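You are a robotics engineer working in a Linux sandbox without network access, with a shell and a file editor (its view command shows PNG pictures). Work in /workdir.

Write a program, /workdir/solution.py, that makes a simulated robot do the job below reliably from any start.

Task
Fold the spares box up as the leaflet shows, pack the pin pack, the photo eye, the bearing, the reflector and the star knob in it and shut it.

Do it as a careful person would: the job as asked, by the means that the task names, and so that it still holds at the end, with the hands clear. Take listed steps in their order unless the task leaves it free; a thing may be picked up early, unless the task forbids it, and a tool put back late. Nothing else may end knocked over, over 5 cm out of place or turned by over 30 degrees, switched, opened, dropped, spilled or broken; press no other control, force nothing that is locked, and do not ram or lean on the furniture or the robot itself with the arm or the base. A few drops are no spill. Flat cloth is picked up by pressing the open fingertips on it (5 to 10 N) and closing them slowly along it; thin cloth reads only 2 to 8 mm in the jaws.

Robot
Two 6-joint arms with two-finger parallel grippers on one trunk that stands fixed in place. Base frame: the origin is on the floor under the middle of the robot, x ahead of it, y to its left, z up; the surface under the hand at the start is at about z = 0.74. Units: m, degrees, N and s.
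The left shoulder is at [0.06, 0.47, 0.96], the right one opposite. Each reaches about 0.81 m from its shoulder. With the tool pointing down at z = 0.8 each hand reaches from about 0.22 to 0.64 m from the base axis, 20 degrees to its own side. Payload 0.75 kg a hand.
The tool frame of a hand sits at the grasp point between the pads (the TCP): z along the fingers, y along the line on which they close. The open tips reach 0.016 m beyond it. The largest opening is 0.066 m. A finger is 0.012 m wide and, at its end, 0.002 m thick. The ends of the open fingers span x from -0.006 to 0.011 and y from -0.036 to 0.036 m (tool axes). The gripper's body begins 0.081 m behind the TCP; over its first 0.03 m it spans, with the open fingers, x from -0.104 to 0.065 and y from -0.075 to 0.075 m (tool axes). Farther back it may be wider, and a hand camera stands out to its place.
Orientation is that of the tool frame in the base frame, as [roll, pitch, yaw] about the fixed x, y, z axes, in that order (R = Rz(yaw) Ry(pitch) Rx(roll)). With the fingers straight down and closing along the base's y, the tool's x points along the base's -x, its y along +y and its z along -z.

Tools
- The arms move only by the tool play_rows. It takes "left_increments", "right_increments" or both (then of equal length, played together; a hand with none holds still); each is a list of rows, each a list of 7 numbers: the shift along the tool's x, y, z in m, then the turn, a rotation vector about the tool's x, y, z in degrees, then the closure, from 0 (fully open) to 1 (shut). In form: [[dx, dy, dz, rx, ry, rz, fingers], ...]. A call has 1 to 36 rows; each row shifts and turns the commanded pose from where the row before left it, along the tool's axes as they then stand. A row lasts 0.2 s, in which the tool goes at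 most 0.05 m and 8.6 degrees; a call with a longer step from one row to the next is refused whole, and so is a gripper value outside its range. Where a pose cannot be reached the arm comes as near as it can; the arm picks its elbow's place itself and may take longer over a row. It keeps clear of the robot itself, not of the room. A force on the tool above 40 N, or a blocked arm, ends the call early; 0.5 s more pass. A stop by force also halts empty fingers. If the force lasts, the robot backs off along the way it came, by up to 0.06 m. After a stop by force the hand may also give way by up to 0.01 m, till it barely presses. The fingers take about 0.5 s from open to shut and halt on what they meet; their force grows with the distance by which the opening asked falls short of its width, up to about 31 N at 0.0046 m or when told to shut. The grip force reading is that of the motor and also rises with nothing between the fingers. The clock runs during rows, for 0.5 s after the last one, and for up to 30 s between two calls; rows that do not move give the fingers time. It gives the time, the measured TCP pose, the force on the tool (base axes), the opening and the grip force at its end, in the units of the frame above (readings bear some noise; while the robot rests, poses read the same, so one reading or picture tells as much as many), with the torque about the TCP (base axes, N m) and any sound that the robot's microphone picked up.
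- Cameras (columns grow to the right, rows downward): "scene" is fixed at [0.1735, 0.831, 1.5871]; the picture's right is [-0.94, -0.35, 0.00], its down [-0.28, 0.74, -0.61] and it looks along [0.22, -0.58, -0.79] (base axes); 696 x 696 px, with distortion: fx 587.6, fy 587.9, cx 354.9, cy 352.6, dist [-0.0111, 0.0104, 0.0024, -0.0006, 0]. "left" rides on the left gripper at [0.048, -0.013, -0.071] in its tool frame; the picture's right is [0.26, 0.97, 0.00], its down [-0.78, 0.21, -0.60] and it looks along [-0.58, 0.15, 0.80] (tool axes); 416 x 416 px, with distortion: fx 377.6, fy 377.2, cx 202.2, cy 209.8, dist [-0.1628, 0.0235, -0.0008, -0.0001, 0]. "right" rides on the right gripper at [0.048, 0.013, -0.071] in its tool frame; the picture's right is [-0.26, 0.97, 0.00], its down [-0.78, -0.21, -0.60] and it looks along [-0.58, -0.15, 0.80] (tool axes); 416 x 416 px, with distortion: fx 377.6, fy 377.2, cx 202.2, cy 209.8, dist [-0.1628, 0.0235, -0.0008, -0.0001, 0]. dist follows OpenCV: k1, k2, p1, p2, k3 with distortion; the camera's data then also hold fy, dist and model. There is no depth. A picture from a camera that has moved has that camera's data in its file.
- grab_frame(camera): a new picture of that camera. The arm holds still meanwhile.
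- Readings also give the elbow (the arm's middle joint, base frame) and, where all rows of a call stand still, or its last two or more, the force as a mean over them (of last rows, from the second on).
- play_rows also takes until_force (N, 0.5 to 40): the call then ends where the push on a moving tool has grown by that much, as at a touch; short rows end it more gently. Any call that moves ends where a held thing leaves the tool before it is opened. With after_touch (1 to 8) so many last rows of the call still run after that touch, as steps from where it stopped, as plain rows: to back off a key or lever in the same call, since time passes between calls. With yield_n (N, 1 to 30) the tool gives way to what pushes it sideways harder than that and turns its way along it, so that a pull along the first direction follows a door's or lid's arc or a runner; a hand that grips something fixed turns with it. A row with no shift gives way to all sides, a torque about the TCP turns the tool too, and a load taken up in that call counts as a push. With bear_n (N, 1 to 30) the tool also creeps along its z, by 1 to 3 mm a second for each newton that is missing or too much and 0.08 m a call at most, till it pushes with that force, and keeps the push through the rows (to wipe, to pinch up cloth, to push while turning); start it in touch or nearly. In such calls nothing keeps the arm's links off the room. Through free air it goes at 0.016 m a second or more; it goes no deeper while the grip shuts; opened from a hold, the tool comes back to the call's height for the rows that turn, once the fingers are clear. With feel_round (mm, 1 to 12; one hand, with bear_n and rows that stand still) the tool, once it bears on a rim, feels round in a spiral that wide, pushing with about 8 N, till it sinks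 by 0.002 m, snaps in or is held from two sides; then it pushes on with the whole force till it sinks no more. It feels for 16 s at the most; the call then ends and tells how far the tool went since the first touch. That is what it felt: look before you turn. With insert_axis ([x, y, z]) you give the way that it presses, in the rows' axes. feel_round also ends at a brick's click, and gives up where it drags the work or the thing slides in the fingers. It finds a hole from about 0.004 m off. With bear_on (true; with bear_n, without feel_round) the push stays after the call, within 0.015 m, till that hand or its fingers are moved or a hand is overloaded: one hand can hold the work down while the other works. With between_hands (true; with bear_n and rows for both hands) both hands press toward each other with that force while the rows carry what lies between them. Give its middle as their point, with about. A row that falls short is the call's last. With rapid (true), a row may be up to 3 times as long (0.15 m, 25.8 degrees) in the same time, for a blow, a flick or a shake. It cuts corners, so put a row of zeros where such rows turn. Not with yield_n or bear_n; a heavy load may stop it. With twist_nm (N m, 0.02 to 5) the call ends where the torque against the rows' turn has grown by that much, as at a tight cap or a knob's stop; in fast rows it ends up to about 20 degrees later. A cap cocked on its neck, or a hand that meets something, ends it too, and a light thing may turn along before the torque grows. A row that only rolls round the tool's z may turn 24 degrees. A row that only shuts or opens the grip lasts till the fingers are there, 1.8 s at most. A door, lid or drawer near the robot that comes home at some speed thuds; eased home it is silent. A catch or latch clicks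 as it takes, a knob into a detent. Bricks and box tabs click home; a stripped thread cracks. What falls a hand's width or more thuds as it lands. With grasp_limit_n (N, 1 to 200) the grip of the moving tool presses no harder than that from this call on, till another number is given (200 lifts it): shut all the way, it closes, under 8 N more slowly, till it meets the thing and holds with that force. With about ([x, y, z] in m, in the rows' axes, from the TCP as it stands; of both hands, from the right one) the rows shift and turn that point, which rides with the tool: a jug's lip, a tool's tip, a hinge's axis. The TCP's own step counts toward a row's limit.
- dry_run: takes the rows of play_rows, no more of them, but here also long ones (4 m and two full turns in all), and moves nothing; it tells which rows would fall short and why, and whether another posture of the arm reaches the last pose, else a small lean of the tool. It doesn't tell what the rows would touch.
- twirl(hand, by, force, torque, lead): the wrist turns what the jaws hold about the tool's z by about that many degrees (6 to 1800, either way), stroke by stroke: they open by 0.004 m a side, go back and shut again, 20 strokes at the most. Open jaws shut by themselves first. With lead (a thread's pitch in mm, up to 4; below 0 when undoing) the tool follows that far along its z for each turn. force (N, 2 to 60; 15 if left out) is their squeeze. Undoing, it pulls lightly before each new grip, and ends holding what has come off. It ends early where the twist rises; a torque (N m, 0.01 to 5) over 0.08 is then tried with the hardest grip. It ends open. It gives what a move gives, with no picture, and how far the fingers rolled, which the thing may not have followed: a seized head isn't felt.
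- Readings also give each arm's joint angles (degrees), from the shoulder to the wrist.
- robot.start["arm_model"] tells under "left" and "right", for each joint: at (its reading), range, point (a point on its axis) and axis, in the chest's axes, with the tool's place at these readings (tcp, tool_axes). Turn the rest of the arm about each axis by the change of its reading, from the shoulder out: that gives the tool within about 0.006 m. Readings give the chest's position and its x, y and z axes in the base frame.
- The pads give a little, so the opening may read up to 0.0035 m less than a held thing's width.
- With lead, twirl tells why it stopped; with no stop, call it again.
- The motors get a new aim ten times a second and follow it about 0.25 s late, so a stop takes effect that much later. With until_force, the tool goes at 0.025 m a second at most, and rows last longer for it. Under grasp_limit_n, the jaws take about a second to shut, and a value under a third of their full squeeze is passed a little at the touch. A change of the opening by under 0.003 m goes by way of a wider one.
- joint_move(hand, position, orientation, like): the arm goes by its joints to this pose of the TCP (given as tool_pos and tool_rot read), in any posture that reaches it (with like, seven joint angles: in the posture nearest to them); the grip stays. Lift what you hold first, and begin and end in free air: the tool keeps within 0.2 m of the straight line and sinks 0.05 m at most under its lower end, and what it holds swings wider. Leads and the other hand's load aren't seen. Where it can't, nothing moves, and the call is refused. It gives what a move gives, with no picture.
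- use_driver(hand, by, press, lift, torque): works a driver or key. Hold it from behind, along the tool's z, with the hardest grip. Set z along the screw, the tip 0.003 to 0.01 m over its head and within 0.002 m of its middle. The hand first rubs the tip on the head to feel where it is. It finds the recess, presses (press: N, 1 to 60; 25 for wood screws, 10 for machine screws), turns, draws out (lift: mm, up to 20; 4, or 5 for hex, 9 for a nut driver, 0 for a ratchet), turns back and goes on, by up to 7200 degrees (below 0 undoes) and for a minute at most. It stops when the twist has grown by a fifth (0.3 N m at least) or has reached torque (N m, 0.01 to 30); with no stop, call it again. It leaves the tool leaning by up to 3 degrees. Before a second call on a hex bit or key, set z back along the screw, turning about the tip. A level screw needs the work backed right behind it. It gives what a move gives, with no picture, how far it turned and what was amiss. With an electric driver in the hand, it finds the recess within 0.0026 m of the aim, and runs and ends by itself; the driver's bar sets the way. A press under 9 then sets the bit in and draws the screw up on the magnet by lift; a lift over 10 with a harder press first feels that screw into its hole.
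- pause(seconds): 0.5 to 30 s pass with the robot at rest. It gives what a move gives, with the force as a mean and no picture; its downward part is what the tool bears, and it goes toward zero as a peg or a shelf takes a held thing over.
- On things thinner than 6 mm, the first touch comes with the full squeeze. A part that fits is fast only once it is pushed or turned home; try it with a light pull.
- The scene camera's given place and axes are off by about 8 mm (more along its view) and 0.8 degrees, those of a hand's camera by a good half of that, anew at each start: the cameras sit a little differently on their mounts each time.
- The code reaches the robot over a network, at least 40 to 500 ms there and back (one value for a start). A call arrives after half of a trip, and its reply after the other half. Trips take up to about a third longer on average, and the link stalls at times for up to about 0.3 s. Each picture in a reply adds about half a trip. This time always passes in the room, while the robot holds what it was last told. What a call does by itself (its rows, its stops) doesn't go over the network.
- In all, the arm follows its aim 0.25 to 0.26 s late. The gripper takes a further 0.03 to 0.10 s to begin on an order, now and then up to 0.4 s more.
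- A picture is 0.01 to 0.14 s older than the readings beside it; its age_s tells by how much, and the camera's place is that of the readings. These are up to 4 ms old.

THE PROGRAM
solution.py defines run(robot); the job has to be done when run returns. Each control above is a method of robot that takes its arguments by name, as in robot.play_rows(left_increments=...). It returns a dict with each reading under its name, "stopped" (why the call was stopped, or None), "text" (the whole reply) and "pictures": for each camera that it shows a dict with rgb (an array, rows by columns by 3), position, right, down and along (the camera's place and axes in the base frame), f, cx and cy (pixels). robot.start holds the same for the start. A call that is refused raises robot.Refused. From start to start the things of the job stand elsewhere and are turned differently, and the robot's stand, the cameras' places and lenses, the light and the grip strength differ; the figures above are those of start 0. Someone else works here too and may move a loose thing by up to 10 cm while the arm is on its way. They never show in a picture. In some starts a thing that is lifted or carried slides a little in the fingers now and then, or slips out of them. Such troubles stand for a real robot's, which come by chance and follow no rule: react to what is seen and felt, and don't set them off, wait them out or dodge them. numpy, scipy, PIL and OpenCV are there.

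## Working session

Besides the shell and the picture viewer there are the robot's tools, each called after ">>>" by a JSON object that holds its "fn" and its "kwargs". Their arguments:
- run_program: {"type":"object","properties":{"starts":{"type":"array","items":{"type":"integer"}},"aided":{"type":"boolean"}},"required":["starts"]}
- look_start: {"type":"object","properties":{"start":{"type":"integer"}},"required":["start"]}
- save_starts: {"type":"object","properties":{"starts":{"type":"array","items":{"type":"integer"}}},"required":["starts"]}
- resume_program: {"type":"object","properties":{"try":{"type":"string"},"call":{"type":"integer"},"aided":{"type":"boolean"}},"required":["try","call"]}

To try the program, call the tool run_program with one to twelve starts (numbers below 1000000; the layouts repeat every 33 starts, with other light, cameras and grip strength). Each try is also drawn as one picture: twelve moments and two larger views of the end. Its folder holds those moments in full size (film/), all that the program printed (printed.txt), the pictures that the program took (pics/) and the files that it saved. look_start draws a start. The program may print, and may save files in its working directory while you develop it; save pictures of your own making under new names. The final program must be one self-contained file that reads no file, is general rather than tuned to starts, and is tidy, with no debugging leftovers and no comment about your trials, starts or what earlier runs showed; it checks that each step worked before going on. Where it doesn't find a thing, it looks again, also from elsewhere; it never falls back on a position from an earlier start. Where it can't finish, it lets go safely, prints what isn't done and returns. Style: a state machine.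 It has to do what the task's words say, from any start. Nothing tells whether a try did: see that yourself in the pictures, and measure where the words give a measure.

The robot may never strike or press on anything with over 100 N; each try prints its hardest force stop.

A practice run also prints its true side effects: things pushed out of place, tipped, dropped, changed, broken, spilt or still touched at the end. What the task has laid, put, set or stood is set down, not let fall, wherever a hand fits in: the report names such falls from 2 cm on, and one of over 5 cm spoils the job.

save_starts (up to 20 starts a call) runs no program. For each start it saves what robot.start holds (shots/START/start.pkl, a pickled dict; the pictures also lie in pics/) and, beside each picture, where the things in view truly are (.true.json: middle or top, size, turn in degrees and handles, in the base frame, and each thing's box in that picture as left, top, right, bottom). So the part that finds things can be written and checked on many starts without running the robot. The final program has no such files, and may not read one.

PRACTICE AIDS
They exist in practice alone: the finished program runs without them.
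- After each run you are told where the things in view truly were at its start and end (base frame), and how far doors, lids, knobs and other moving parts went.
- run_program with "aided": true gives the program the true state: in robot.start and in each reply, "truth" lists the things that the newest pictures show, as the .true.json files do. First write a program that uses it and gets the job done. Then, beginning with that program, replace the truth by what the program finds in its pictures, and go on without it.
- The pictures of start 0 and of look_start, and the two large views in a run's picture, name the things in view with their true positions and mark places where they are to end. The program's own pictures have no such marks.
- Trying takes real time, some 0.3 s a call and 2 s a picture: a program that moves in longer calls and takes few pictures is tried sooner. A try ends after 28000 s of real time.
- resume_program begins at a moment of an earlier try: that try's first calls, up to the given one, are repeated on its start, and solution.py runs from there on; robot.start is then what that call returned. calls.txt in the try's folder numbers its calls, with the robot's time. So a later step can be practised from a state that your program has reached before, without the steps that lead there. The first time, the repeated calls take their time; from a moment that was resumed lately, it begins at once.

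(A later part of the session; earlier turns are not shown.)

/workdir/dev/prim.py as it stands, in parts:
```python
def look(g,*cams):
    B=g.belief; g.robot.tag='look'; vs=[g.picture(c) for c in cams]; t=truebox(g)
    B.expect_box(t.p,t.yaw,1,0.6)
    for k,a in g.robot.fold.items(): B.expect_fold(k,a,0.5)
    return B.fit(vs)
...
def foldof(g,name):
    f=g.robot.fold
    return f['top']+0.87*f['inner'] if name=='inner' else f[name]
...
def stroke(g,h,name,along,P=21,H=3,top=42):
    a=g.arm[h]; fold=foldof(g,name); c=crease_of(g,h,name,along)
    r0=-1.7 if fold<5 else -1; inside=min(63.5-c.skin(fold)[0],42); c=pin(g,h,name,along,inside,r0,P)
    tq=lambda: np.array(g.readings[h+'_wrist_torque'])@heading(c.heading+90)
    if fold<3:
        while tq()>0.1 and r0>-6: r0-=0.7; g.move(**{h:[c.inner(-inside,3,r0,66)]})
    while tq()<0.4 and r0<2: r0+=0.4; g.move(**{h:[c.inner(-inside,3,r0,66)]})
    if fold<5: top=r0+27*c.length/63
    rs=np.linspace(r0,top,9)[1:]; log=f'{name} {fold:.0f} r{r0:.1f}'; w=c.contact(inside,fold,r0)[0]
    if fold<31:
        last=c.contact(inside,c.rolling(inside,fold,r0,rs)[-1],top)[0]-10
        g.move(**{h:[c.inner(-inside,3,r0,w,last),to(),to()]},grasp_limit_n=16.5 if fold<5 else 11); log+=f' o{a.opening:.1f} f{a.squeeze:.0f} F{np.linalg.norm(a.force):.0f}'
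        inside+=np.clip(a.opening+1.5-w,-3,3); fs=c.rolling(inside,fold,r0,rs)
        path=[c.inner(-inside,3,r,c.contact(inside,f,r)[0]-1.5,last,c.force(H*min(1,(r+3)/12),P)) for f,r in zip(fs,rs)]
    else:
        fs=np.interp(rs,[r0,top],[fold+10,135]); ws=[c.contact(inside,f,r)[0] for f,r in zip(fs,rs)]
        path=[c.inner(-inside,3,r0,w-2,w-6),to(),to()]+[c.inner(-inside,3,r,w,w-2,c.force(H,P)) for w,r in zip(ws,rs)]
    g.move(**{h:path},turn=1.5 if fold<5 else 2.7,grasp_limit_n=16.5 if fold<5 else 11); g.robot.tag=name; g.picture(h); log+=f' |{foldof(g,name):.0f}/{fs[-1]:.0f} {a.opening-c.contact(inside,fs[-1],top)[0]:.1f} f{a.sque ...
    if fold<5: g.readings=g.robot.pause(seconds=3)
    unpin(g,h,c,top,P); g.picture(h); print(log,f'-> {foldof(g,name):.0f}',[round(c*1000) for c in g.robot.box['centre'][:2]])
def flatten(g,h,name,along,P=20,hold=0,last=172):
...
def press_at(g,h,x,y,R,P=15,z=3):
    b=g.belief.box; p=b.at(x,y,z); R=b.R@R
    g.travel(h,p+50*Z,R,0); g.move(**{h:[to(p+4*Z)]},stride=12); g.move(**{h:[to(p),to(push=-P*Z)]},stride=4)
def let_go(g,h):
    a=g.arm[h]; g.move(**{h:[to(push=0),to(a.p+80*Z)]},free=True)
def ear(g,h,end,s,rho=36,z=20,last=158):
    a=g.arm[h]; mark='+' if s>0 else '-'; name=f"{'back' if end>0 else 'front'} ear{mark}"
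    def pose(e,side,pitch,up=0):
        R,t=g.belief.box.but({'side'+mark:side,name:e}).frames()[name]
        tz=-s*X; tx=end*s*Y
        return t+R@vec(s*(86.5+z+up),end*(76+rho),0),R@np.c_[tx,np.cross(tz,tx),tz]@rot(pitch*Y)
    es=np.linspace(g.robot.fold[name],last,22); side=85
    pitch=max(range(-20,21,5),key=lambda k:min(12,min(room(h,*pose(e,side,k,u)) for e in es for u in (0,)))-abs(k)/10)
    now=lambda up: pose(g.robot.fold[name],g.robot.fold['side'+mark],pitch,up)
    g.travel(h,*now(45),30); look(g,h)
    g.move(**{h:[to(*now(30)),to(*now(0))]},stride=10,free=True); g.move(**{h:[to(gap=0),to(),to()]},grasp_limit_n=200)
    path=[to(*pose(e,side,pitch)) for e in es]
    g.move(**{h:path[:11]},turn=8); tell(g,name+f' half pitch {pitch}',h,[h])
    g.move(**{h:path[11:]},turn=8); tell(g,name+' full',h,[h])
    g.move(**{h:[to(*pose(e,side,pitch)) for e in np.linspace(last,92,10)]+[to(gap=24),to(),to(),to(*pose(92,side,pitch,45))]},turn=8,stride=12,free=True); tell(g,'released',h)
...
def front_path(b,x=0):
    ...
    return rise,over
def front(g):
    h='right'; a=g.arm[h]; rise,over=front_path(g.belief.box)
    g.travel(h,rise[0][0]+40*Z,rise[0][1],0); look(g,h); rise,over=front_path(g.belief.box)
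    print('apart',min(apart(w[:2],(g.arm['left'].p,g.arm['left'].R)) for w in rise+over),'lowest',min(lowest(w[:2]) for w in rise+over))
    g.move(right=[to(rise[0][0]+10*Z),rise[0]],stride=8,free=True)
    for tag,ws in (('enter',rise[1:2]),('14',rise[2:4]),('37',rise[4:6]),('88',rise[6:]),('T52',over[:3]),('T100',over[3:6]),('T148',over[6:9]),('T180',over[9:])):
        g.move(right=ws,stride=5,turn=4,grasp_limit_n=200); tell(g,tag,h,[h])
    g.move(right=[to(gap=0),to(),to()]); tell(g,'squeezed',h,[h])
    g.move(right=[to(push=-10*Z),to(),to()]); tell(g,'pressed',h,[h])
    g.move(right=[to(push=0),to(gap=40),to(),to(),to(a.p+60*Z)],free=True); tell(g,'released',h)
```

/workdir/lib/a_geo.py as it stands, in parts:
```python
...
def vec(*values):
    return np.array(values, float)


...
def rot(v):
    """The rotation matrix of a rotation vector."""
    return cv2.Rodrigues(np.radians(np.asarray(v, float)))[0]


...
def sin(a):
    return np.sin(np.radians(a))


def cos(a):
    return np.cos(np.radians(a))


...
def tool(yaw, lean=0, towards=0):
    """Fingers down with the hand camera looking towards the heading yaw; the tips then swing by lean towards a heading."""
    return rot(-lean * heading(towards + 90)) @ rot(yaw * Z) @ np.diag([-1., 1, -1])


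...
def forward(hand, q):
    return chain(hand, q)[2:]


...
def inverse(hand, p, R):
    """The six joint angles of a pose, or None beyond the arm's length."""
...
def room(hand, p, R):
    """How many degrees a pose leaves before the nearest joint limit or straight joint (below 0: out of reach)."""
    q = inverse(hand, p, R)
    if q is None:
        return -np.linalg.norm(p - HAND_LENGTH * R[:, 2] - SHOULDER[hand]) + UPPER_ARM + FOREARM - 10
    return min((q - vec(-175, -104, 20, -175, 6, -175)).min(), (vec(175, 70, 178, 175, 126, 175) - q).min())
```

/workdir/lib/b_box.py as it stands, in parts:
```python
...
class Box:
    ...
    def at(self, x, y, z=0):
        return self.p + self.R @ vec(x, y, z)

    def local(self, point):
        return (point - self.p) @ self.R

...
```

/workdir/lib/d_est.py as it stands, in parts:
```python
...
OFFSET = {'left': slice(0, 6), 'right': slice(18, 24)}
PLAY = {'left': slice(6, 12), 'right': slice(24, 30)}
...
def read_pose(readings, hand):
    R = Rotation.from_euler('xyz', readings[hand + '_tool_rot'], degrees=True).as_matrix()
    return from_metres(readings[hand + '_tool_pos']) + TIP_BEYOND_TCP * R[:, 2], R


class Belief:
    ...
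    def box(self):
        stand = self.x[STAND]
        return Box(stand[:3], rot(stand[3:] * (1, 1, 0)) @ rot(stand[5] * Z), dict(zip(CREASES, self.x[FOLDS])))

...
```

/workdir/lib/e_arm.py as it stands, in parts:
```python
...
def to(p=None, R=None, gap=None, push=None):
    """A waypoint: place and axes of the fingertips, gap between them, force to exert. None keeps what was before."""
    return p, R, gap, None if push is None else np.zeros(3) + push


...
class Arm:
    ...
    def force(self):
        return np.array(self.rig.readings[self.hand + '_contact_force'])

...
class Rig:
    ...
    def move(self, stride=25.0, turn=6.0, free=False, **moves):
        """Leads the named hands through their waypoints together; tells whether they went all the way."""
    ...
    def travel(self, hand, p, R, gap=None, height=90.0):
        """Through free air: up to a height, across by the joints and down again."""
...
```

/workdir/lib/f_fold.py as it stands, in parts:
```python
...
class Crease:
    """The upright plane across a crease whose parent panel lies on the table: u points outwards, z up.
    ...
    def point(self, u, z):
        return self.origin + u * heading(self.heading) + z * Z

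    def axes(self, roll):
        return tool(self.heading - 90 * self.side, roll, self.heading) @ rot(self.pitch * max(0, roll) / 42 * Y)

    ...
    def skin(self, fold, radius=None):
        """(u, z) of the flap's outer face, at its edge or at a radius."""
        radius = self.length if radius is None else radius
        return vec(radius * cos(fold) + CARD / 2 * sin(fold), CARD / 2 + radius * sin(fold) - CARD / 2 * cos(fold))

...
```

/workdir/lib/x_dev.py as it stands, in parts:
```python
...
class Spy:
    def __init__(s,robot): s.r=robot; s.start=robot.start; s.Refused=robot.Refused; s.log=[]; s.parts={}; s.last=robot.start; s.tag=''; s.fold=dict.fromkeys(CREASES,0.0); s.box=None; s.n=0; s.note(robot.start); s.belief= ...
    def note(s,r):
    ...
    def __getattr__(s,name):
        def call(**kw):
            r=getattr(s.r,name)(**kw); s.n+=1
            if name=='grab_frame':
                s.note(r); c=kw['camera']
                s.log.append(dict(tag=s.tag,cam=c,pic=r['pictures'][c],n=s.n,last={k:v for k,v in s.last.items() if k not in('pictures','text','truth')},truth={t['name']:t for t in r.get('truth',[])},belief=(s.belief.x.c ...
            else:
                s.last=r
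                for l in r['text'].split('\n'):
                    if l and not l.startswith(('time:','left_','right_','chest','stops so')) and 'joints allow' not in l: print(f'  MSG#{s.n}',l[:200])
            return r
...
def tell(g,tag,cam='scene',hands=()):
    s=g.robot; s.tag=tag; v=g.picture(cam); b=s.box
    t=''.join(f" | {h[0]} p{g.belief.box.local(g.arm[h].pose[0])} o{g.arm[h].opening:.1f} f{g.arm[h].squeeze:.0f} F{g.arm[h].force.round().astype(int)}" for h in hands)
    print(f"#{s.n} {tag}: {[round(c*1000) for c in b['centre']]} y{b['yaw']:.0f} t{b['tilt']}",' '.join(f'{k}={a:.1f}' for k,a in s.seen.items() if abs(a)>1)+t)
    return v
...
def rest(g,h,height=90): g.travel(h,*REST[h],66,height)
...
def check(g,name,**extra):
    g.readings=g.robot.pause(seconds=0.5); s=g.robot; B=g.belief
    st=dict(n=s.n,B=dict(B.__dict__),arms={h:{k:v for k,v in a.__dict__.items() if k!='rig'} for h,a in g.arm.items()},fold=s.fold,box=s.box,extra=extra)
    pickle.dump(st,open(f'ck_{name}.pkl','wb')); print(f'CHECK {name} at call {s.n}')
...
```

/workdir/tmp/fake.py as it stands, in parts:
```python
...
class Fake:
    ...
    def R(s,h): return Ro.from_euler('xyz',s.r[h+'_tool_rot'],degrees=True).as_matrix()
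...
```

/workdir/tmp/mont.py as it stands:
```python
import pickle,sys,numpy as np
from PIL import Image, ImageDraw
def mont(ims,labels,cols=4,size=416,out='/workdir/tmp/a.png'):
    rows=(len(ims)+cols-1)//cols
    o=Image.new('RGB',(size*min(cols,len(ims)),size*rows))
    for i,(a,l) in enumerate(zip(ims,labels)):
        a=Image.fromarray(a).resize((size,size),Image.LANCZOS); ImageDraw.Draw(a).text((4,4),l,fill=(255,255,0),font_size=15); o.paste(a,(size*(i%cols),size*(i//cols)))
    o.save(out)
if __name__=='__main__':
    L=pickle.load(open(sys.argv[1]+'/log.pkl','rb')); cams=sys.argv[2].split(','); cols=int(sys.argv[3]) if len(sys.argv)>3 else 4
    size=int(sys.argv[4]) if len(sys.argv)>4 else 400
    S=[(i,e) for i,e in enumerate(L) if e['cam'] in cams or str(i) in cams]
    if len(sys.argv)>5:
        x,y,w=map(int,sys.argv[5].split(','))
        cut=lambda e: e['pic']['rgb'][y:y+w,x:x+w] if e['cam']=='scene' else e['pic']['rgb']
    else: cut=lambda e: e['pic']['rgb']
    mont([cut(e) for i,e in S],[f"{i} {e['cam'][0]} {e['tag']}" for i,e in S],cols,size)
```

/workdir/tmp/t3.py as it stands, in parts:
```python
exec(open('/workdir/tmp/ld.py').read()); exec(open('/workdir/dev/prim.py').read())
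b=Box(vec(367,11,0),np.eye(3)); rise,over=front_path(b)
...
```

```bash
cd /workdir && python - <<'E'
s=open('dev/prim.py').read()
s=s.replace("if fold<5: top=r0+27*c.length/63","if fold<5: top=r0+(42 if name=='inner' else 27)*c.length/63")
s=s.replace("es=np.linspace(g.robot.fold[name],last,22); side=85","es=np.linspace(g.robot.fold[name],last,22); side=88")
s=s.replace("def ear(g,h,end,s,rho=36,z=20,last=158)","def ear(g,h,end,s,rho=36,z=20,last=168)")
i=s.index('def front(g):')
s=s[:i]+'''def rise(g):
    h='right'; a=g.arm[h]; rise,over=front_path(g.belief.box)
    g.travel(h,rise[0][0]+40*Z,rise[0][1],0); look(g,h); rise,over=front_path(g.belief.box)
    g.move(right=[to(rise[0][0]+10*Z),rise[0]],stride=8,free=True)
    g.move(right=rise[1:],stride=8,turn=4,grasp_limit_n=200); tell(g,'88',h,[h])
def over(g):
    h='right'; a=g.arm[h]; b=g.belief.box
    def W(y,z,lean,outer,py=0,pz=0):
        gap=max(0,(y-outer)/cos(lean)); return to(b.at(0,y-gap/2*cos(lean),z-gap/2*sin(lean)),b.R@tool(0,lean,90),gap,b.R@vec(0,py,pz))
    for tag,ws in (('a',[W(-90,60,20,-90),W(-78,58,20,-78,6)]),('b',[W(-64,55,20,-88,6,-6)]),('c',[W(-57,48,15,-88,3,-8)]),('d',[W(-48,41,10,-88,0,-8),W(-42,35,5,-87,0,-6)]),
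                   ('e',[W(-46,27,0,-85,0,-6),W(-55,19,0,-83,0,-4)]),('f',[W(-65,15,0,-82),W(-72,14,0,-81),to(gap=0),to(),to()])):
        g.move(right=ws,stride=4,turn=4); tell(g,tag,h,[h])
    for P in (10,20):
        g.move(right=[to(push=-P*Z),to(),to()]); tell(g,f'pressed {P}',h,[h])
    g.move(right=[to(push=0),to(gap=40),to(),to(),to(a.p+60*Z)],free=True); tell(g,'released',h)
'''
open('dev/prim.py','w').write(s)
E
cat > dev/e24.py <<'E'
def main(g):
    look(g,'scene')
    flatten(g,'left','side-',0,last=163); flatten(g,'left','side+',0,last=163)
    for k in range(3):
        if foldof(g,'inner')<7: rest(g,'left'); stroke(g,'right','inner',0)
    rest(g,'right'); look(g,'scene'); press_at(g,'left',0,150,tool(-30),15); check(g,'sides')
    ear(g,'right',-1,1); ear(g,'right',-1,-1); rest(g,'right'); let_go(g,'left'); look(g,'left')
    press_at(g,'left',0,25,tool(0,35,-90),22); check(g,'ears'); rise(g); check(g,'risen'); over(g)
    rest(g,'right'); let_go(g,'left'); rest(g,'left'); tell(g,'front'); check(g,'front')
E
./mk e24.py 041_start31/ck_carried && python tmp/fake.py 31 | tail -2
```

```text
CHECK front at call 642
rows 915
```

>>> {"fn": "resume_program", "kwargs": {"try": "041_start31", "call": 479, "aided": true}}

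```text
start 31: the program crashed; ended at 598 s after 15 calls; force stops 0; side effects: none; picture: runs/048_start31/film.png
truly, at the start (base frame, m): spares box middle [0.409, 0.27, 0.741], turned -12.0 degrees; pin pack middle [0.464, -0.107, 0.751], turned 67.0 degrees; spares box inside top [0.41, 0.272, 0.743], turned -12.0 degrees; photo eye middle [0.319, -0.023, 0.75], turned 149.0 degrees; bearing middle [0.56, -0.153, 0.748], turned -94.0 degrees; reflector middle [0.452, 0.03, 0.748], turned 21.0 degrees; star knob middle [0.312, 0.052, 0.752], turned 5.0 degrees; spares box left side middle [0.303, 0.294, 0.741], turned to 0.0 degrees (shut 90.0, open 0.0); spares box left front ear middle [0.281, 0.192, 0.741], turned to -0.0 degrees (shut 90.0, open 0.0); spares box front wall middle [0.387, 0.171, 0.741], turned to -0.0 degrees (shut 90.0, open 0.0); spares box wall top middle [0.382, 0.145, 0.741], turned to -0.0 degrees (shut 90.0, open 0.0); spares box inner wall middle [0.376, 0.12, 0.741], turned to 0.0 degrees (shut 90.0, open 0.0); spares box left back ear middle [0.325, 0.392, 0.741], turned to 0.0 degrees (shut 90.0, open 0.0); spares box back wall middle [0.431, 0.369, 0.741], turned to -0.0 degrees (shut 90.0, open 0.0); spares box right side middle [0.516, 0.246, 0.741], turned to 0.0 degrees (shut 90.0, open 0.0); spares box right front ear middle [0.493, 0.145, 0.741], turned to -0.0 degrees (shut 90.0, open 0.0)
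truly, at the end (base frame, m): spares box middle [0.4, 0.014, 0.741], turned 2.0 degrees; pin pack middle [0.449, -0.289, 0.751], turned 90.0 degrees; spares box inside top [0.4, 0.016, 0.743], turned 2.0 degrees; photo eye middle [0.281, -0.281, 0.75], turned 89.0 degrees; bearing middle [0.56, -0.153, 0.748], turned -94.0 degrees; reflector middle [0.542, -0.292, 0.748], turned 91.0 degrees; star knob middle [0.359, -0.295, 0.752], turned -149.0 degrees; spares box right side middle [0.489, 0.017, 0.764], turned to 84.6 degrees (shut 90.0, open 0.0); spares box right back ear middle [0.488, 0.118, 0.764], turned to -6.6 degrees (shut 90.0, open 0.0); spares box right front ear middle [0.495, -0.087, 0.764], turned to -6.6 degrees (shut 90.0, open 0.0); spares box front wall middle [0.404, -0.088, 0.742], turned to 0.5 degrees (shut 90.0, open 0.0); spares box left side middle [0.31, 0.011, 0.764], turned to 80.8 degrees (shut 90.0, open 0.0); spares box back wall middle [0.396, 0.116, 0.742], turned to 0.0 degrees (shut 90.0, open 0.0); spares box wall top middle [0.404, -0.113, 0.742], turned to -0.1 degrees (shut 90.0, open 0.0); spares box left back ear middle [0.305, 0.112, 0.763], turned to -3.3 degrees (shut 90.0, open 0.0); spares box left front ear middle [0.312, -0.093, 0.763], turned to -3.5 degrees (shut 90.0, open 0.0)
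truly, parts that move: spares box left side turns from 90 (shut) to 0 (open) degrees: 0 at the start, 0 to 115.3 on the way, 80.8 at the end; spares box left front ear turns from 90 (shut) to 0 (open) degrees: -0 at the start, -3.5 to -0 on the way, -3.5 at the end; spares box front wall turns from 90 (shut) to 0 (open) degrees: -0 at the start, -0 to 0.5 on the way, 0.5 at the end; spares box wall top turns from 90 (shut) to 0 (open) degrees: -0 at the start, -0.1 to -0 on the way, -0.1 at the end; spares box inner wall turns from 90 (shut) to 0 (open) degrees: 0 at the start, -0.1 to 0 on the way, -0.1 at the end; spares box left back ear turns from 90 (shut) to 0 (open) degrees: 0 at the start, -3.3 to 0 on the way, -3.3 at the end; spares box back wall turns from 90 (shut) to 0 (open) degrees: -0 at the start, -0 to 0.1 on the way, 0 at the end; spares box right side turns from 90 (shut) to 0 (open) degrees: 0 at the start, 0 to 84.8 on the way, 84.6 at the end
  MSG#488 stopped in row 29 (left hand): the held thing left the tool; the commanded pose is now the measured one
side- 78 flat 111 o24/24 f0 F15 -> 81 [400, 14]
Traceback (most recent call last):
  File "solution.py", line 814, in run
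    try: main(g)
         ~~~~^^^
  File "solution.py", line 958, in main
    flatten(g,'left','side-',0,last=163); flatten(g,'left','side+',0,last=163)
                                          ~~~~~~~^^^^^^^^^^^^^^^^^^^^^^^^^^^^^
  File "solution.py", line 871, in flatten
    inside=min(63-c.skin(fold)[0],c.length+4); c=pin(g,h,name,along,inside,0,P)
                                                 ~~~^^^^^^^^^^^^^^^^^^^^^^^^^^^
  File "solution.py", line 843, in pin
    c=approach(g,h,name,along,inside,r0)
  File "solution.py", line 840, in approach
    g.move(**{h:[c.inner(-inside,top+10,roll,66)]},free=True); m=look(g,h)
    ~~~~~~^^^^^^^^^^^^^^^^^^^^^^^^^^^^^^^^^^^^^^^^^^^^^^^^^^^
  File "solution.py", line 655, in move
    self.arm[hand].solve(*step[:2])
    ~~~~~~~~~~~~~~~~~~~~^^^^^^^^^^^
  File "solution.py", line 598, in solve
    raise Trouble(f'the {self.hand} hand cannot reach {p.round()}')
<run_path>.Trouble: the left hand cannot reach [455.  14.  70.]
```

```bash
cd /workdir && python tmp/mont.py runs/048_start31 left,scene 4 400; tail -16 runs/048_start31/calls.txt | cut -c1-260
```

```text
479 572.0 s pause
480 572.1 s grab_frame
481 579.9 s play_rows
482 580.0 s grab_frame
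483 580.1 s grab_frame
484 581.4 s play_rows
485 581.4 s grab_frame
486 582.6 s play_rows
487 584.4 s play_rows
488 590.7 s play_rows
489 590.8 s grab_frame
490 595.0 s play_rows
491 595.1 s grab_frame
492 597.8 s play_rows
493 597.8 s grab_frame
494 598.0 s grab_frame
```

View /workdir/tmp/a.png

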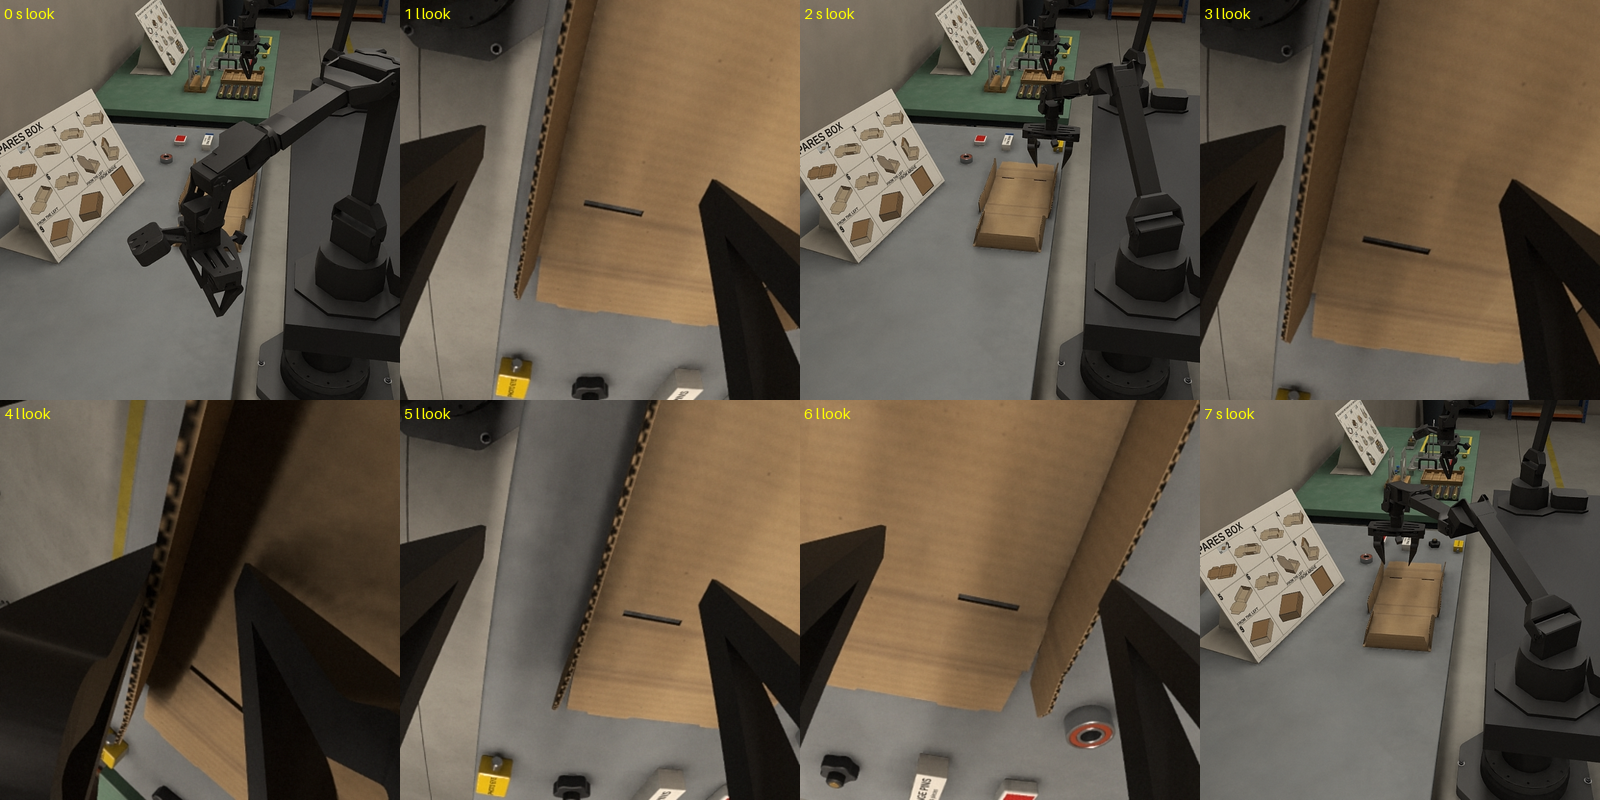

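```bash
cd /workdir && cat > tmp/t4.py <<'E'
exec(open('/workdir/tmp/ld.py').read())
L=pickle.load(open(sys.argv[1]+'/log.pkl','rb')); h=sys.argv[2]
for i,e in enumerate(L):
    x=e['belief'][0]; q=inverse(h,*read_pose(e['last'],h)); p,R=forward(h,q+x[OFFSET[h]]+x[PLAY[h]]); w=e['last'][h+'_opening']*1000
    b=e['truth'].get('spares box')
    print(i,e['cam'],e['n'],'tips',p+R[:,1]*w/2,p-R[:,1]*w/2,'z',R[:,2]*100,'q',q,'F',e['last'][h+'_contact_force'],b and b['centre'])
E
python tmp/t4.py runs/048_start31 left
```

```text
0 scene 480 tips [284.4 728.3 219.1] [317.1 671.  219.2] z [  -0.    -0.1 -100. ] q [-42.8  -2.2 108.7  -2.7  74.9 -14.7] F [6.2, 5.1, 0.9] [0.367, 0.011, 0.742]
1 left 482 tips [325.3  11.2  86.4] [259.3  12.2  86.5] z [  -0.1   -0.2 -100. ] q [ 64.   39.5  72.1  -2.7  69.6 -28.5] F [-5.8, 10.7, 1.1] [0.367, 0.011, 0.742]
2 scene 483 tips [325.3  11.2  86.4] [259.3  12.2  86.5] z [  -0.1   -0.2 -100. ] q [ 64.   39.5  72.1  -2.7  69.6 -28.5] F [-5.8, 10.7, 1.1] [0.367, 0.011, 0.742]
3 left 485 tips [333.9  12.6  53.8] [267.9  12.3  53.7] z [   0.1    0.  -100. ] q [ 63.1  43.1  72.3  -2.9  66.  -27.7] F [0.5, -1.1, 2.4] [0.367, 0.011, 0.742]
4 left 489 tips [319.8   8.4  10.3] [300.5   8.6  23.9] z [-55.4 -27.3 -78.6] q [ 48.4  57.6  61.   34.7  78.6 -52.5] F [-9.0, 10.6, 4.4] [0.379, 0.012, 0.741]
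5 left 491 tips [334.7  11.3  78.8] [269.1  10.4  78. ] z [   1.4   -2.1 -100. ] q [ 63.2  40.2  72.5  -3.   67.2 -27.5] F [-0.8, 0.6, -4.9] [0.4, 0.014, 0.741]
6 left 493 tips [471.7  13.   85.1] [406.1  12.2  85.4] z [  -0.4    0.1 -100. ] q [ 51.2  63.6  26.1  -2.7  91.8 -39.5] F [-12.1, 14.7, -0.6] [0.4, 0.014, 0.741]
7 scene 494 tips [471.7  13.   85.1] [406.1  12.2  85.4] z [  -0.4    0.1 -100. ] q [ 51.2  63.6  26.1  -2.7  91.8 -39.5] F [-12.1, 14.7, -0.6] [0.4, 0.014, 0.741]
```

```bash
cd /workdir && cat >> dev/prim.py <<'E'
def shove(g,h,name,along,last=163,r=37):
    a=g.arm[h]; fold=g.robot.fold[name]
    def path(pitch,roll):
        c=Crease(g.belief.box,h,name,along); R=c.axes(roll)@rot(pitch*Y)
        def w(f,n=0): return to(c.point(*c.skin(f,r)+(1.5,0)),R,0,c.force(n*sin(f),-n*cos(f)))
        first=w(fold-28)
        return [to(first[0]+40*Z,R,0),first]+[w(f,np.interp(f,[fold,fold+50],[0,9])) for f in np.linspace(fold-20,last,12)]+[w(f,3) for f in (140,120)]+[to(w(110)[0]+40*Z,push=0)]
    best=max([(p,q) for p in range(-30,31,10) for q in (0,10,-10)],key=lambda o:min(10,min(room(h,*w[:2]) if w[1] is not None else 99 for w in path(*o)))-abs(o[0])/10-abs(o[1])/4)
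    g.travel(h,*path(*best)[0][:3]); look(g,h); ws=path(*best)
    g.move(**{h:ws[:2]},stride=12,free=True); g.move(**{h:ws[2:-3]},stride=6); tell(g,f'{name} {best}',h,[h]); g.move(**{h:ws[-3:]},stride=12,free=True); tell(g,'released',h)
E
cat > dev/e24.py <<'E'
def main(g):
    look(g,'scene')
    for k in range(3):
        if foldof(g,'inner')<7: stroke(g,'right','inner',0)
    rest(g,'right'); look(g,'scene'); press_at(g,'left',0,110,tool(0,25,-90),22); check(g,'lifted')
    shove(g,'right','side-',-40); shove(g,'right','side+',-40); check(g,'sides')
    ear(g,'right',-1,1); ear(g,'right',-1,-1); rest(g,'right'); let_go(g,'left'); look(g,'left')
    press_at(g,'left',0,25,tool(0,35,-90),22); check(g,'ears'); rise(g); check(g,'risen'); over(g)
    rest(g,'right'); let_go(g,'left'); rest(g,'left'); tell(g,'front'); check(g,'front')
E
sed -i "s/shove(g,'right','side-',-40)/shove(g,'right','side-',40)/" dev/e24.py
./mk e24.py 041_start31/ck_carried && python tmp/fake.py 31 | grep -E "side. \(|rows|Error|Trouble"
```

```text
#563 side- (0, 0): [367, 12, 741] y0 t0  | r p[-48.7 -46.1   7.7] o0.0 f0 F[0 0 0]
#570 side+ (-10, 0): [367, 12, 741] y0 t0  | r p[ 41.6 -42.4   2. ] o0.0 f0 F[0 0 0]
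rows 770
```

>>> {"fn": "resume_program", "kwargs": {"try": "041_start31", "call": 479, "aided": true}}

```text
start 31: the program ran to its end; ended at 749 s after 96 calls; force stops 1, the hardest at 40 N; side effects: none; picture: runs/049_start31/film.png
truly, at the start (base frame, m): spares box middle [0.409, 0.27, 0.741], turned -12.0 degrees; pin pack middle [0.464, -0.107, 0.751], turned 67.0 degrees; spares box inside top [0.41, 0.272, 0.743], turned -12.0 degrees; photo eye middle [0.319, -0.023, 0.75], turned 149.0 degrees; bearing middle [0.56, -0.153, 0.748], turned -94.0 degrees; reflector middle [0.452, 0.03, 0.748], turned 21.0 degrees; star knob middle [0.312, 0.052, 0.752], turned 5.0 degrees; spares box left side middle [0.303, 0.294, 0.741], turned to 0.0 degrees (shut 90.0, open 0.0); spares box left front ear middle [0.281, 0.192, 0.741], turned to -0.0 degrees (shut 90.0, open 0.0); spares box front wall middle [0.387, 0.171, 0.741], turned to -0.0 degrees (shut 90.0, open 0.0); spares box wall top middle [0.382, 0.145, 0.741], turned to -0.0 degrees (shut 90.0, open 0.0); spares box inner wall middle [0.376, 0.12, 0.741], turned to 0.0 degrees (shut 90.0, open 0.0); spares box left back ear middle [0.325, 0.392, 0.741], turned to 0.0 degrees (shut 90.0, open 0.0); spares box back wall middle [0.431, 0.369, 0.741], turned to -0.0 degrees (shut 90.0, open 0.0); spares box right side middle [0.516, 0.246, 0.741], turned to 0.0 degrees (shut 90.0, open 0.0); spares box right front ear middle [0.493, 0.145, 0.741], turned to -0.0 degrees (shut 90.0, open 0.0)
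truly, at the end (base frame, m): spares box middle [0.368, 0.019, 0.742], turned 1.0 degrees; pin pack middle [0.449, -0.289, 0.751], turned 90.0 degrees; spares box inside top [0.368, 0.021, 0.743], turned 1.0 degrees; photo eye middle [0.281, -0.281, 0.75], turned 89.0 degrees; bearing middle [0.56, -0.153, 0.748], turned -94.0 degrees; reflector middle [0.542, -0.292, 0.748], turned 91.0 degrees; star knob middle [0.359, -0.295, 0.752], turned -149.0 degrees; spares box inner wall middle [0.369, -0.075, 0.799], turned to 68.4 degrees (shut 90.0, open 0.0); spares box wall top middle [0.369, -0.09, 0.78], turned to 14.4 degrees (shut 90.0, open 0.0); spares box front wall middle [0.369, -0.074, 0.759], turned to 51.2 degrees (shut 90.0, open 0.0); spares box left front ear middle [0.306, -0.061, 0.769], turned to 82.7 degrees (shut 90.0, open 0.0); spares box right front ear middle [0.429, -0.059, 0.766], turned to 83.7 degrees (shut 90.0, open 0.0); spares box left side middle [0.277, 0.018, 0.764], turned to 79.1 degrees (shut 90.0, open 0.0); spares box right side middle [0.456, 0.021, 0.764], turned to 85.6 degrees (shut 90.0, open 0.0)
truly, parts that move: spares box left side turns from 90 (shut) to 0 (open) degrees: 0 at the start, 0 to 87.5 on the way, 79.1 at the end; spares box left front ear turns from 90 (shut) to 0 (open) degrees: -0 at the start, -1 to 151.1 on the way, 82.7 at the end; spares box front wall turns from 90 (shut) to 0 (open) degrees: -0 at the start, -0.2 to 93.1 on the way, 51.2 at the end; spares box wall top turns from 90 (shut) to 0 (open) degrees: -0 at the start, -0.1 to 32.3 on the way, 14.4 at the end; spares box inner wall turns from 90 (shut) to 0 (open) degrees: 0 at the start, -0.1 to 119.1 on the way, 68.4 at the end; spares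 box left back ear turns from 90 (shut) to 0 (open) degrees: 0 at the start, -1 to 0 on the way, -0.9 at the end; spares box back wall turns from 90 (shut) to 0 (open) degrees: -0 at the start, -0.1 to 0.1 on the way, -0 at the end; spares box right side turns from 90 (shut) to 0 (open) degrees: 0 at the start, 0 to 144.2 on the way, 85.6 at the end
 y0 t0 front ear-=79.3 side-=87.5 back ear+=-8.2 inner=13.0 wing+=100.3 wing-=98.9 front ear+=81.2 | r p[-53.2 -82.3  23.7] o2.0 f28 F[-6 -9  4]
#536 front ear- full: [365, 14, 741] y0 t0 front ear-=151.1 side-=83.5 back ear+=-8.2 wing+=100.3 wing-=98.9 front ear+=81.2 side+=85.7 flap=99.9 | r p[-72.7 -45.   23.2] o4.8 f28 F[3 5 0]
#538 released: [365, 14, 741] y0 t0 front ear-=82.7 back ear+=-8.2 side-=79.1 wing+=100.3 wing-=98.9 inner=13.0
CHECK ears at call 545
#550 88: [365, 16, 741] y0 t0 inner=27.2 top=8.0 front=73.7 front ear+=86.6 side+=82.9 side-=78.3 back ear+=-8.1 wing+=100.3 | r p[  1.7 -85.6  76.2] o0.0 f22 F[-6 -9  2]
CHECK risen at call 551
#553 a: [365, 16, 741] y0 t0 inner=20.3 top=5.0 front=90.7 front ear+=91.4 side+=82.7 side-=77.9 back ear+=-8.1 wing+=100.2 | r p[ -1.9 -73.6  63.7] o0.0 f22 F[ -6 -12   3]
#555 b: [365, 16, 741] y0 t0 top=23.4 inner=38.3 front=92.9 front ear+=113.8 side+=82.2 side-=77.8 back ear+=-8.1 wing+=100.2 | r p[ -2.7 -69.2  55.6] o25.2 f0 F[-3 -8  9]
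#557 c: [365, 16, 741] y0 t0 top=32.3 inner=46.8 front=93.1 front ear+=115.6 side+=82.1 side-=78.3 back ear+=-8.1 wing+=100.2 | r p[ -2.8 -68.3  49.8] o32.4 f0 F[-6 -9 16]
  MSG#558 stopped in row 4 (right hand): the force on the tool passed its limit at 40 N (the readings are from after the stop); the commanded pose is now the measured one
#559 d: [366, 17, 741] y0 t0 top=32.0 inner=53.7 front=92.0 front ear+=103.8 side+=82.0 side-=79.4 back ear+=-8.1 wing+=100.2 | r p[ -1.1 -72.4  49. ] o45.6 f0 F[5 5 2]
#561 e: [369, 22, 741] y1 t0 top=23.5 inner=86.5 front=90.9 front ear+=93.7 side-=80.9 side+=81.8 back ear+=-8.1 wing-=98.9 | r p[  2.8 -59.9  42.6] o28.4 f0 F[-1 -1 19]
#563 f: [369, 23, 741] y1 t0 top=18.0 inner=110.8 front=90.0 front ear+=90.3 side-=83.1 side+=83.1 back ear+=-8.1 wing-=98.9 | r p[  3.4 -64.6  41.2] o16.8 f28 F[1 4 8]
#565 pressed 10: [369, 23, 741] y1 t0 top=20.0 inner=116.3 front=89.5 front ear+=89.5 side-=84.1 side+=84.1 back ear+=-8.1 wing-=98.9 | r p[  3.9 -65.9  40.4] o14.8 f27 F[-4 -6 23]
#567 pressed 20: [369, 23, 741] y1 t0 top=27.9 inner=119.1 front=89.6 front ear+=89.6 side-=85.4 side+=85.4 back ear+=-8.1 wing-=98.9 | r p[  3.7 -66.4  38. ] o13.6 f28 F[-7 -8 30]
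#569 released: [368, 19, 742] y1 t0 inner=68.4 top=14.4 front=51.3 front ear-=82.8 side+=85.6 side-=79.2 front ear+=83.8 back ear+=-8.1
#574 front: [368, 19, 742] y1 t0 inner=68.4 top=14.4 front=51.2 front ear-=82.7 front ear+=83.7 side-=79.1 side+=85.6
CHECK front at call 575
```

```bash
cd /workdir && head -20 runs/049_start31/printed.txt; python tmp/mont.py runs/049_start31 7,8,9,10,11,12,13,14 4 400
```

```text
inner -0 r-1.6 o63.6 f17 F20 |40/42 -8.7 f7 F31 -> 12 [366, 13]
CHECK lifted at call 503
#508 side- (0, 0): [367, 13, 741] y0 t0 side-=78.9 back ear+=-6.6 wing+=100.3 wing-=98.9 side+=84.8 front ear+=-6.6 flap=99.9 | r p[-47.4 -52.8   3.8] o0.0 f22 F[-4 -8  2]
#510 released: [367, 13, 741] y0 t0 side-=78.9 back ear+=-6.6 wing+=100.3 wing-=98.9 side+=84.8 flap=99.9
#515 side+ (-10, 0): [366, 13, 741] y0 t0 side+=144.2 front ear+=-15.6 back ear+=-15.7 wing+=100.3 wing-=98.9 flap=99.9 side-=78.9 | r p[ 60.  -38.   21.7] o0.0 f23 F[ 8  5 16]
#517 released: [365, 13, 741] y0 t0 side+=85.5 back ear+=-8.2 front ear+=-8.2 wing+=100.3 wing-=98.9 flap=99.9 side-=78.9
CHECK sides at call 518
#524 front ear+ half pitch 10: [365, 14, 741] y0 t0 front ear+=74.8 side+=87.3 back ear+=-8.2 inner=13.0 wing+=100.3 wing-=98.9 flap=99.9 | r p[ 52.2 -85.3  18.9] o2.0 f28 F[12 13 -3]
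#526 front ear+ full: [364, 14, 741] y-1 t0 front ear+=148.9 side+=80.7 back ear+=-8.2 wing+=100.3 wing-=98.9 inner=13.0 flap=99.9 | r p[ 69.5 -44.6  20. ] o6.4 f28 F[3 2 0]
#528 released: [365, 14, 741] y0 t0 front ear+=81.2 back ear+=-8.2 side+=85.8 wing+=100.3 wing-=98.9 inner=13.0 flap=99.9
#534 front ear- half pitch 0: [365, 14, 741] y0 t0 front ear-=79.3 side-=87.5 back ear+=-8.2 inner=13.0 wing+=100.3 wing-=98.9 front ear+=81.2 | r p[-53.2 -82.3  23.7] o2.0 f28 F[-6 -9  4]
#536 front ear- full: [365, 14, 741] y0 t0 front ear-=151.1 side-=83.5 back ear+=-8.2 wing+=100.3 wing-=98.9 front ear+=81.2 side+=85.7 flap=99.9 | r p[-72.7 -45.   23.2] o4.8 f28 F[3 5 0]
#538 released: [365, 14, 741] y0 t0 front ear-=82.7 back ear+=-8.2 side-=79.1 wing+=100.3 wing-=98.9 inner=13.0
CHECK ears at call 545
#550 88: [365, 16, 741] y0 t0 inner=27.2 top=8.0 front=73.7 front ear+=86.6 side+=82.9 side-=78.3 back ear+=-8.1 wing+=100.3 | r p[  1.7 -85.6  76.2] o0.0 f22 F[-6 -9  2]
CHECK risen at call 551
#553 a: [365, 16, 741] y0 t0 inner=20.3 top=5.0 front=90.7 front ear+=91.4 side+=82.7 side-=77.9 back ear+=-8.1 wing+=100.2 | r p[ -1.9 -73.6  63.7] o0.0 f22 F[ -6 -12   3]
#555 b: [365, 16, 741] y0 t0 top=23.4 inner=38.3 front=92.9 front ear+=113.8 side+=82.2 side-=77.8 back ear+=-8.1 wing+=100.2 | r p[ -2.7 -69.2  55.6] o25.2 f0 F[-3 -8  9]
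#557 c: [365, 16, 741] y0 t0 top=32.3 inner=46.8 front=93.1 front ear+=115.6 side+=82.1 side-=78.3 back ear+=-8.1 wing+=100.2 | r p[ -2.8 -68.3  49.8] o32.4 f0 F[-6 -9 16]
  MSG#558 stopped in row 4 (right hand): the force on the tool passed its limit at 40 N (the readings are from after the stop); the commanded pose is now the measured one
```

View /workdir/tmp/a.png

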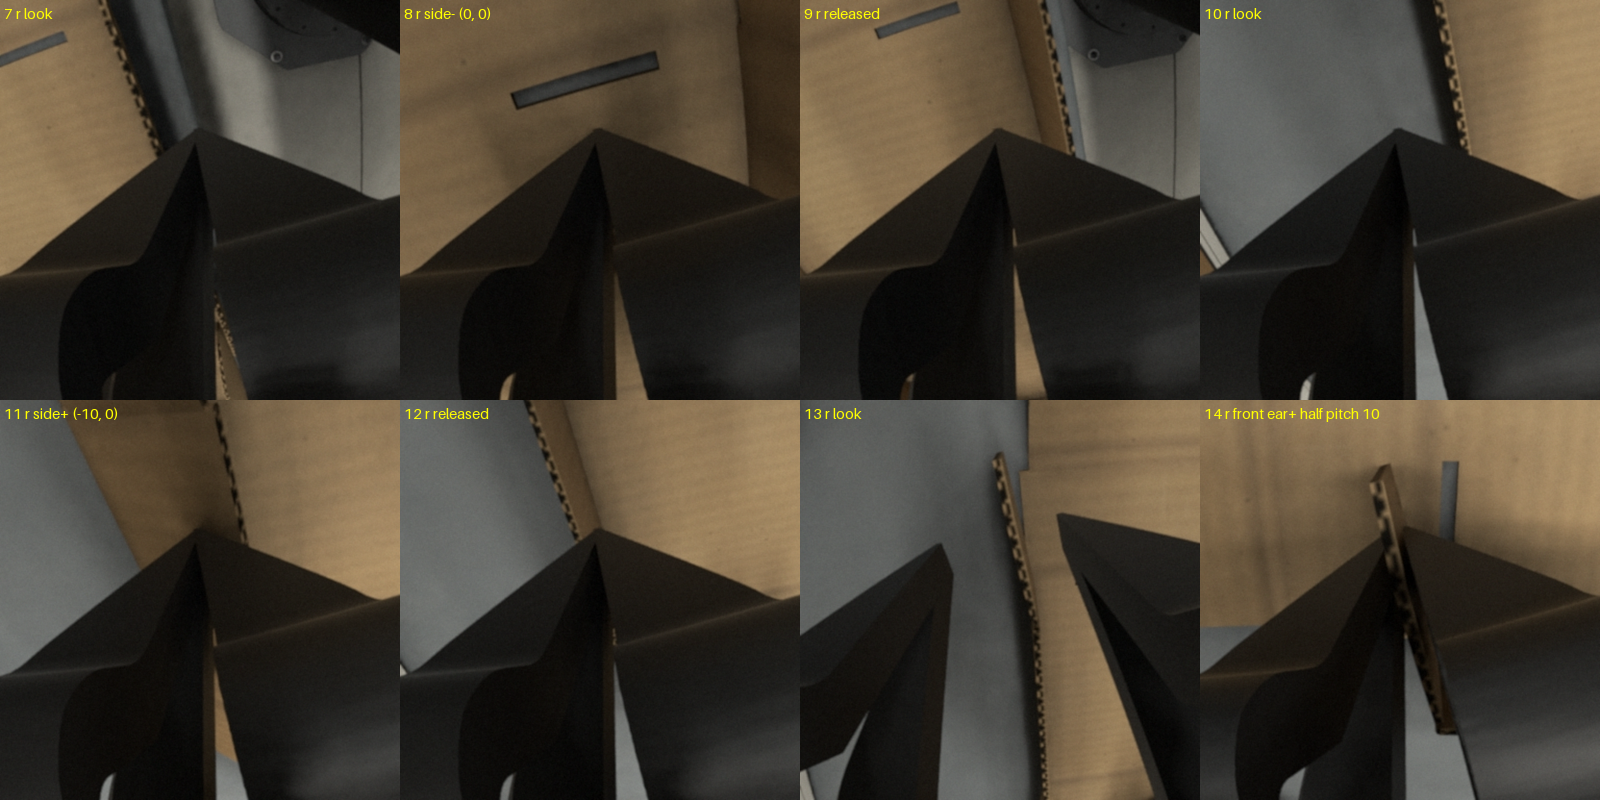

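```bash
cd /workdir && python - <<'E'
s=open('dev/prim.py').read()
i=s.index('def shove(')
s=s[:i]+'''def shove(g,h,name,along,last=165,r=38,N=17):
    a=g.arm[h]; fold=g.robot.fold[name]
    def path(pitch):
        c=Crease(g.belief.box,h,name,along); R=c.axes(0)@rot(pitch*Y)
        def w(f,n=0): return to(c.point(*c.skin(f,r)-(20,0)),R,40,c.force(n*sin(f),-n*cos(f)))
        first=w(fold-22)
        return [to(first[0]+40*Z,R,40),first]+[w(f,np.interp(f,[fold,fold+60],[0,N])) for f in np.linspace(fold-12,last,12)]+[w(f,n) for f,n in ((140,8),(115,2))]+[to(w(100)[0]+40*Z,push=0)]
    best=max(range(-30,31,10),key=lambda o:min(10,min(room(h,*w[:2]) if w[1] is not None else 99 for w in path(o)))-abs(o)/10)
    g.travel(h,*path(best)[0][:3]); look(g,h); ws=path(best)
    g.move(**{h:ws[:2]},stride=12,free=True); print(g.belief.box.local(a.p),g.belief.box.local(ws[1][0])); g.move(**{h:ws[2:-3]},stride=6,grasp_limit_n=200); tell(g,f'{name} {best}',h,[h]); g.move(**{h:ws[-3:]},stride=12,free=True); tell(g,'released',h)
'''
open('dev/prim.py','w').write(s)
s=open('lib/x_dev.py').read()
s=s.replace(" and 'joints allow' not in l:"," and (s.verbose or 'joints allow' not in l):").replace("s.tag=''; s.fold","s.tag=''; s.verbose=False; s.fold")
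open('lib/x_dev.py','w').write(s)
E
cat > dev/e25.py <<'E'
def main(g):
    g.robot.verbose=True
    shove(g,'right','side-',40); shove(g,'right','side+',-40); check(g,'sides'); g.robot.verbose=False
    ear(g,'right',-1,1); ear(g,'right',-1,-1); rest(g,'right'); let_go(g,'left'); look(g,'left')
    press_at(g,'left',0,25,tool(0,35,-90),25); check(g,'ears'); rise(g); check(g,'risen'); over(g)
    rest(g,'right'); let_go(g,'left'); rest(g,'left'); tell(g,'front'); check(g,'front')
E
sed -i "s/W(-64,55,20,-88,6,-6)/W(-64,55,20,-88,9,-9)/; s/W(-57,48,15,-88,3,-8)/W(-57,48,15,-88,4,-14)/; s/W(-48,41,10,-88,0,-8),W(-42,35,5,-87,0,-6)/W(-48,41,10,-88,0,-13),W(-42,35,5,-87,0,-11)/; s/W(-46,27,0,-85,0,-6),W(-55,19,0,-83,0,-4)/W(-46,27,0,-85,0,-10),W(-55,19,0,-83,0,-7)/" dev/prim.py
./mk e25.py 049_start31/ck_lifted && python tmp/fake.py 31 | grep -E "^#... side|rows|Error|Trouble"
```

```text
#508 side- 0: [366, 13, 742] y0 t0  | r p[-23.4 -54.9  -3.4] o40.0 f0 F[0 0 0]
#515 side+ -10: [366, 13, 742] y0 t0  | r p[  7.6 -46.6 -11.2] o40.0 f0 F[0 0 0]
rows 470
```

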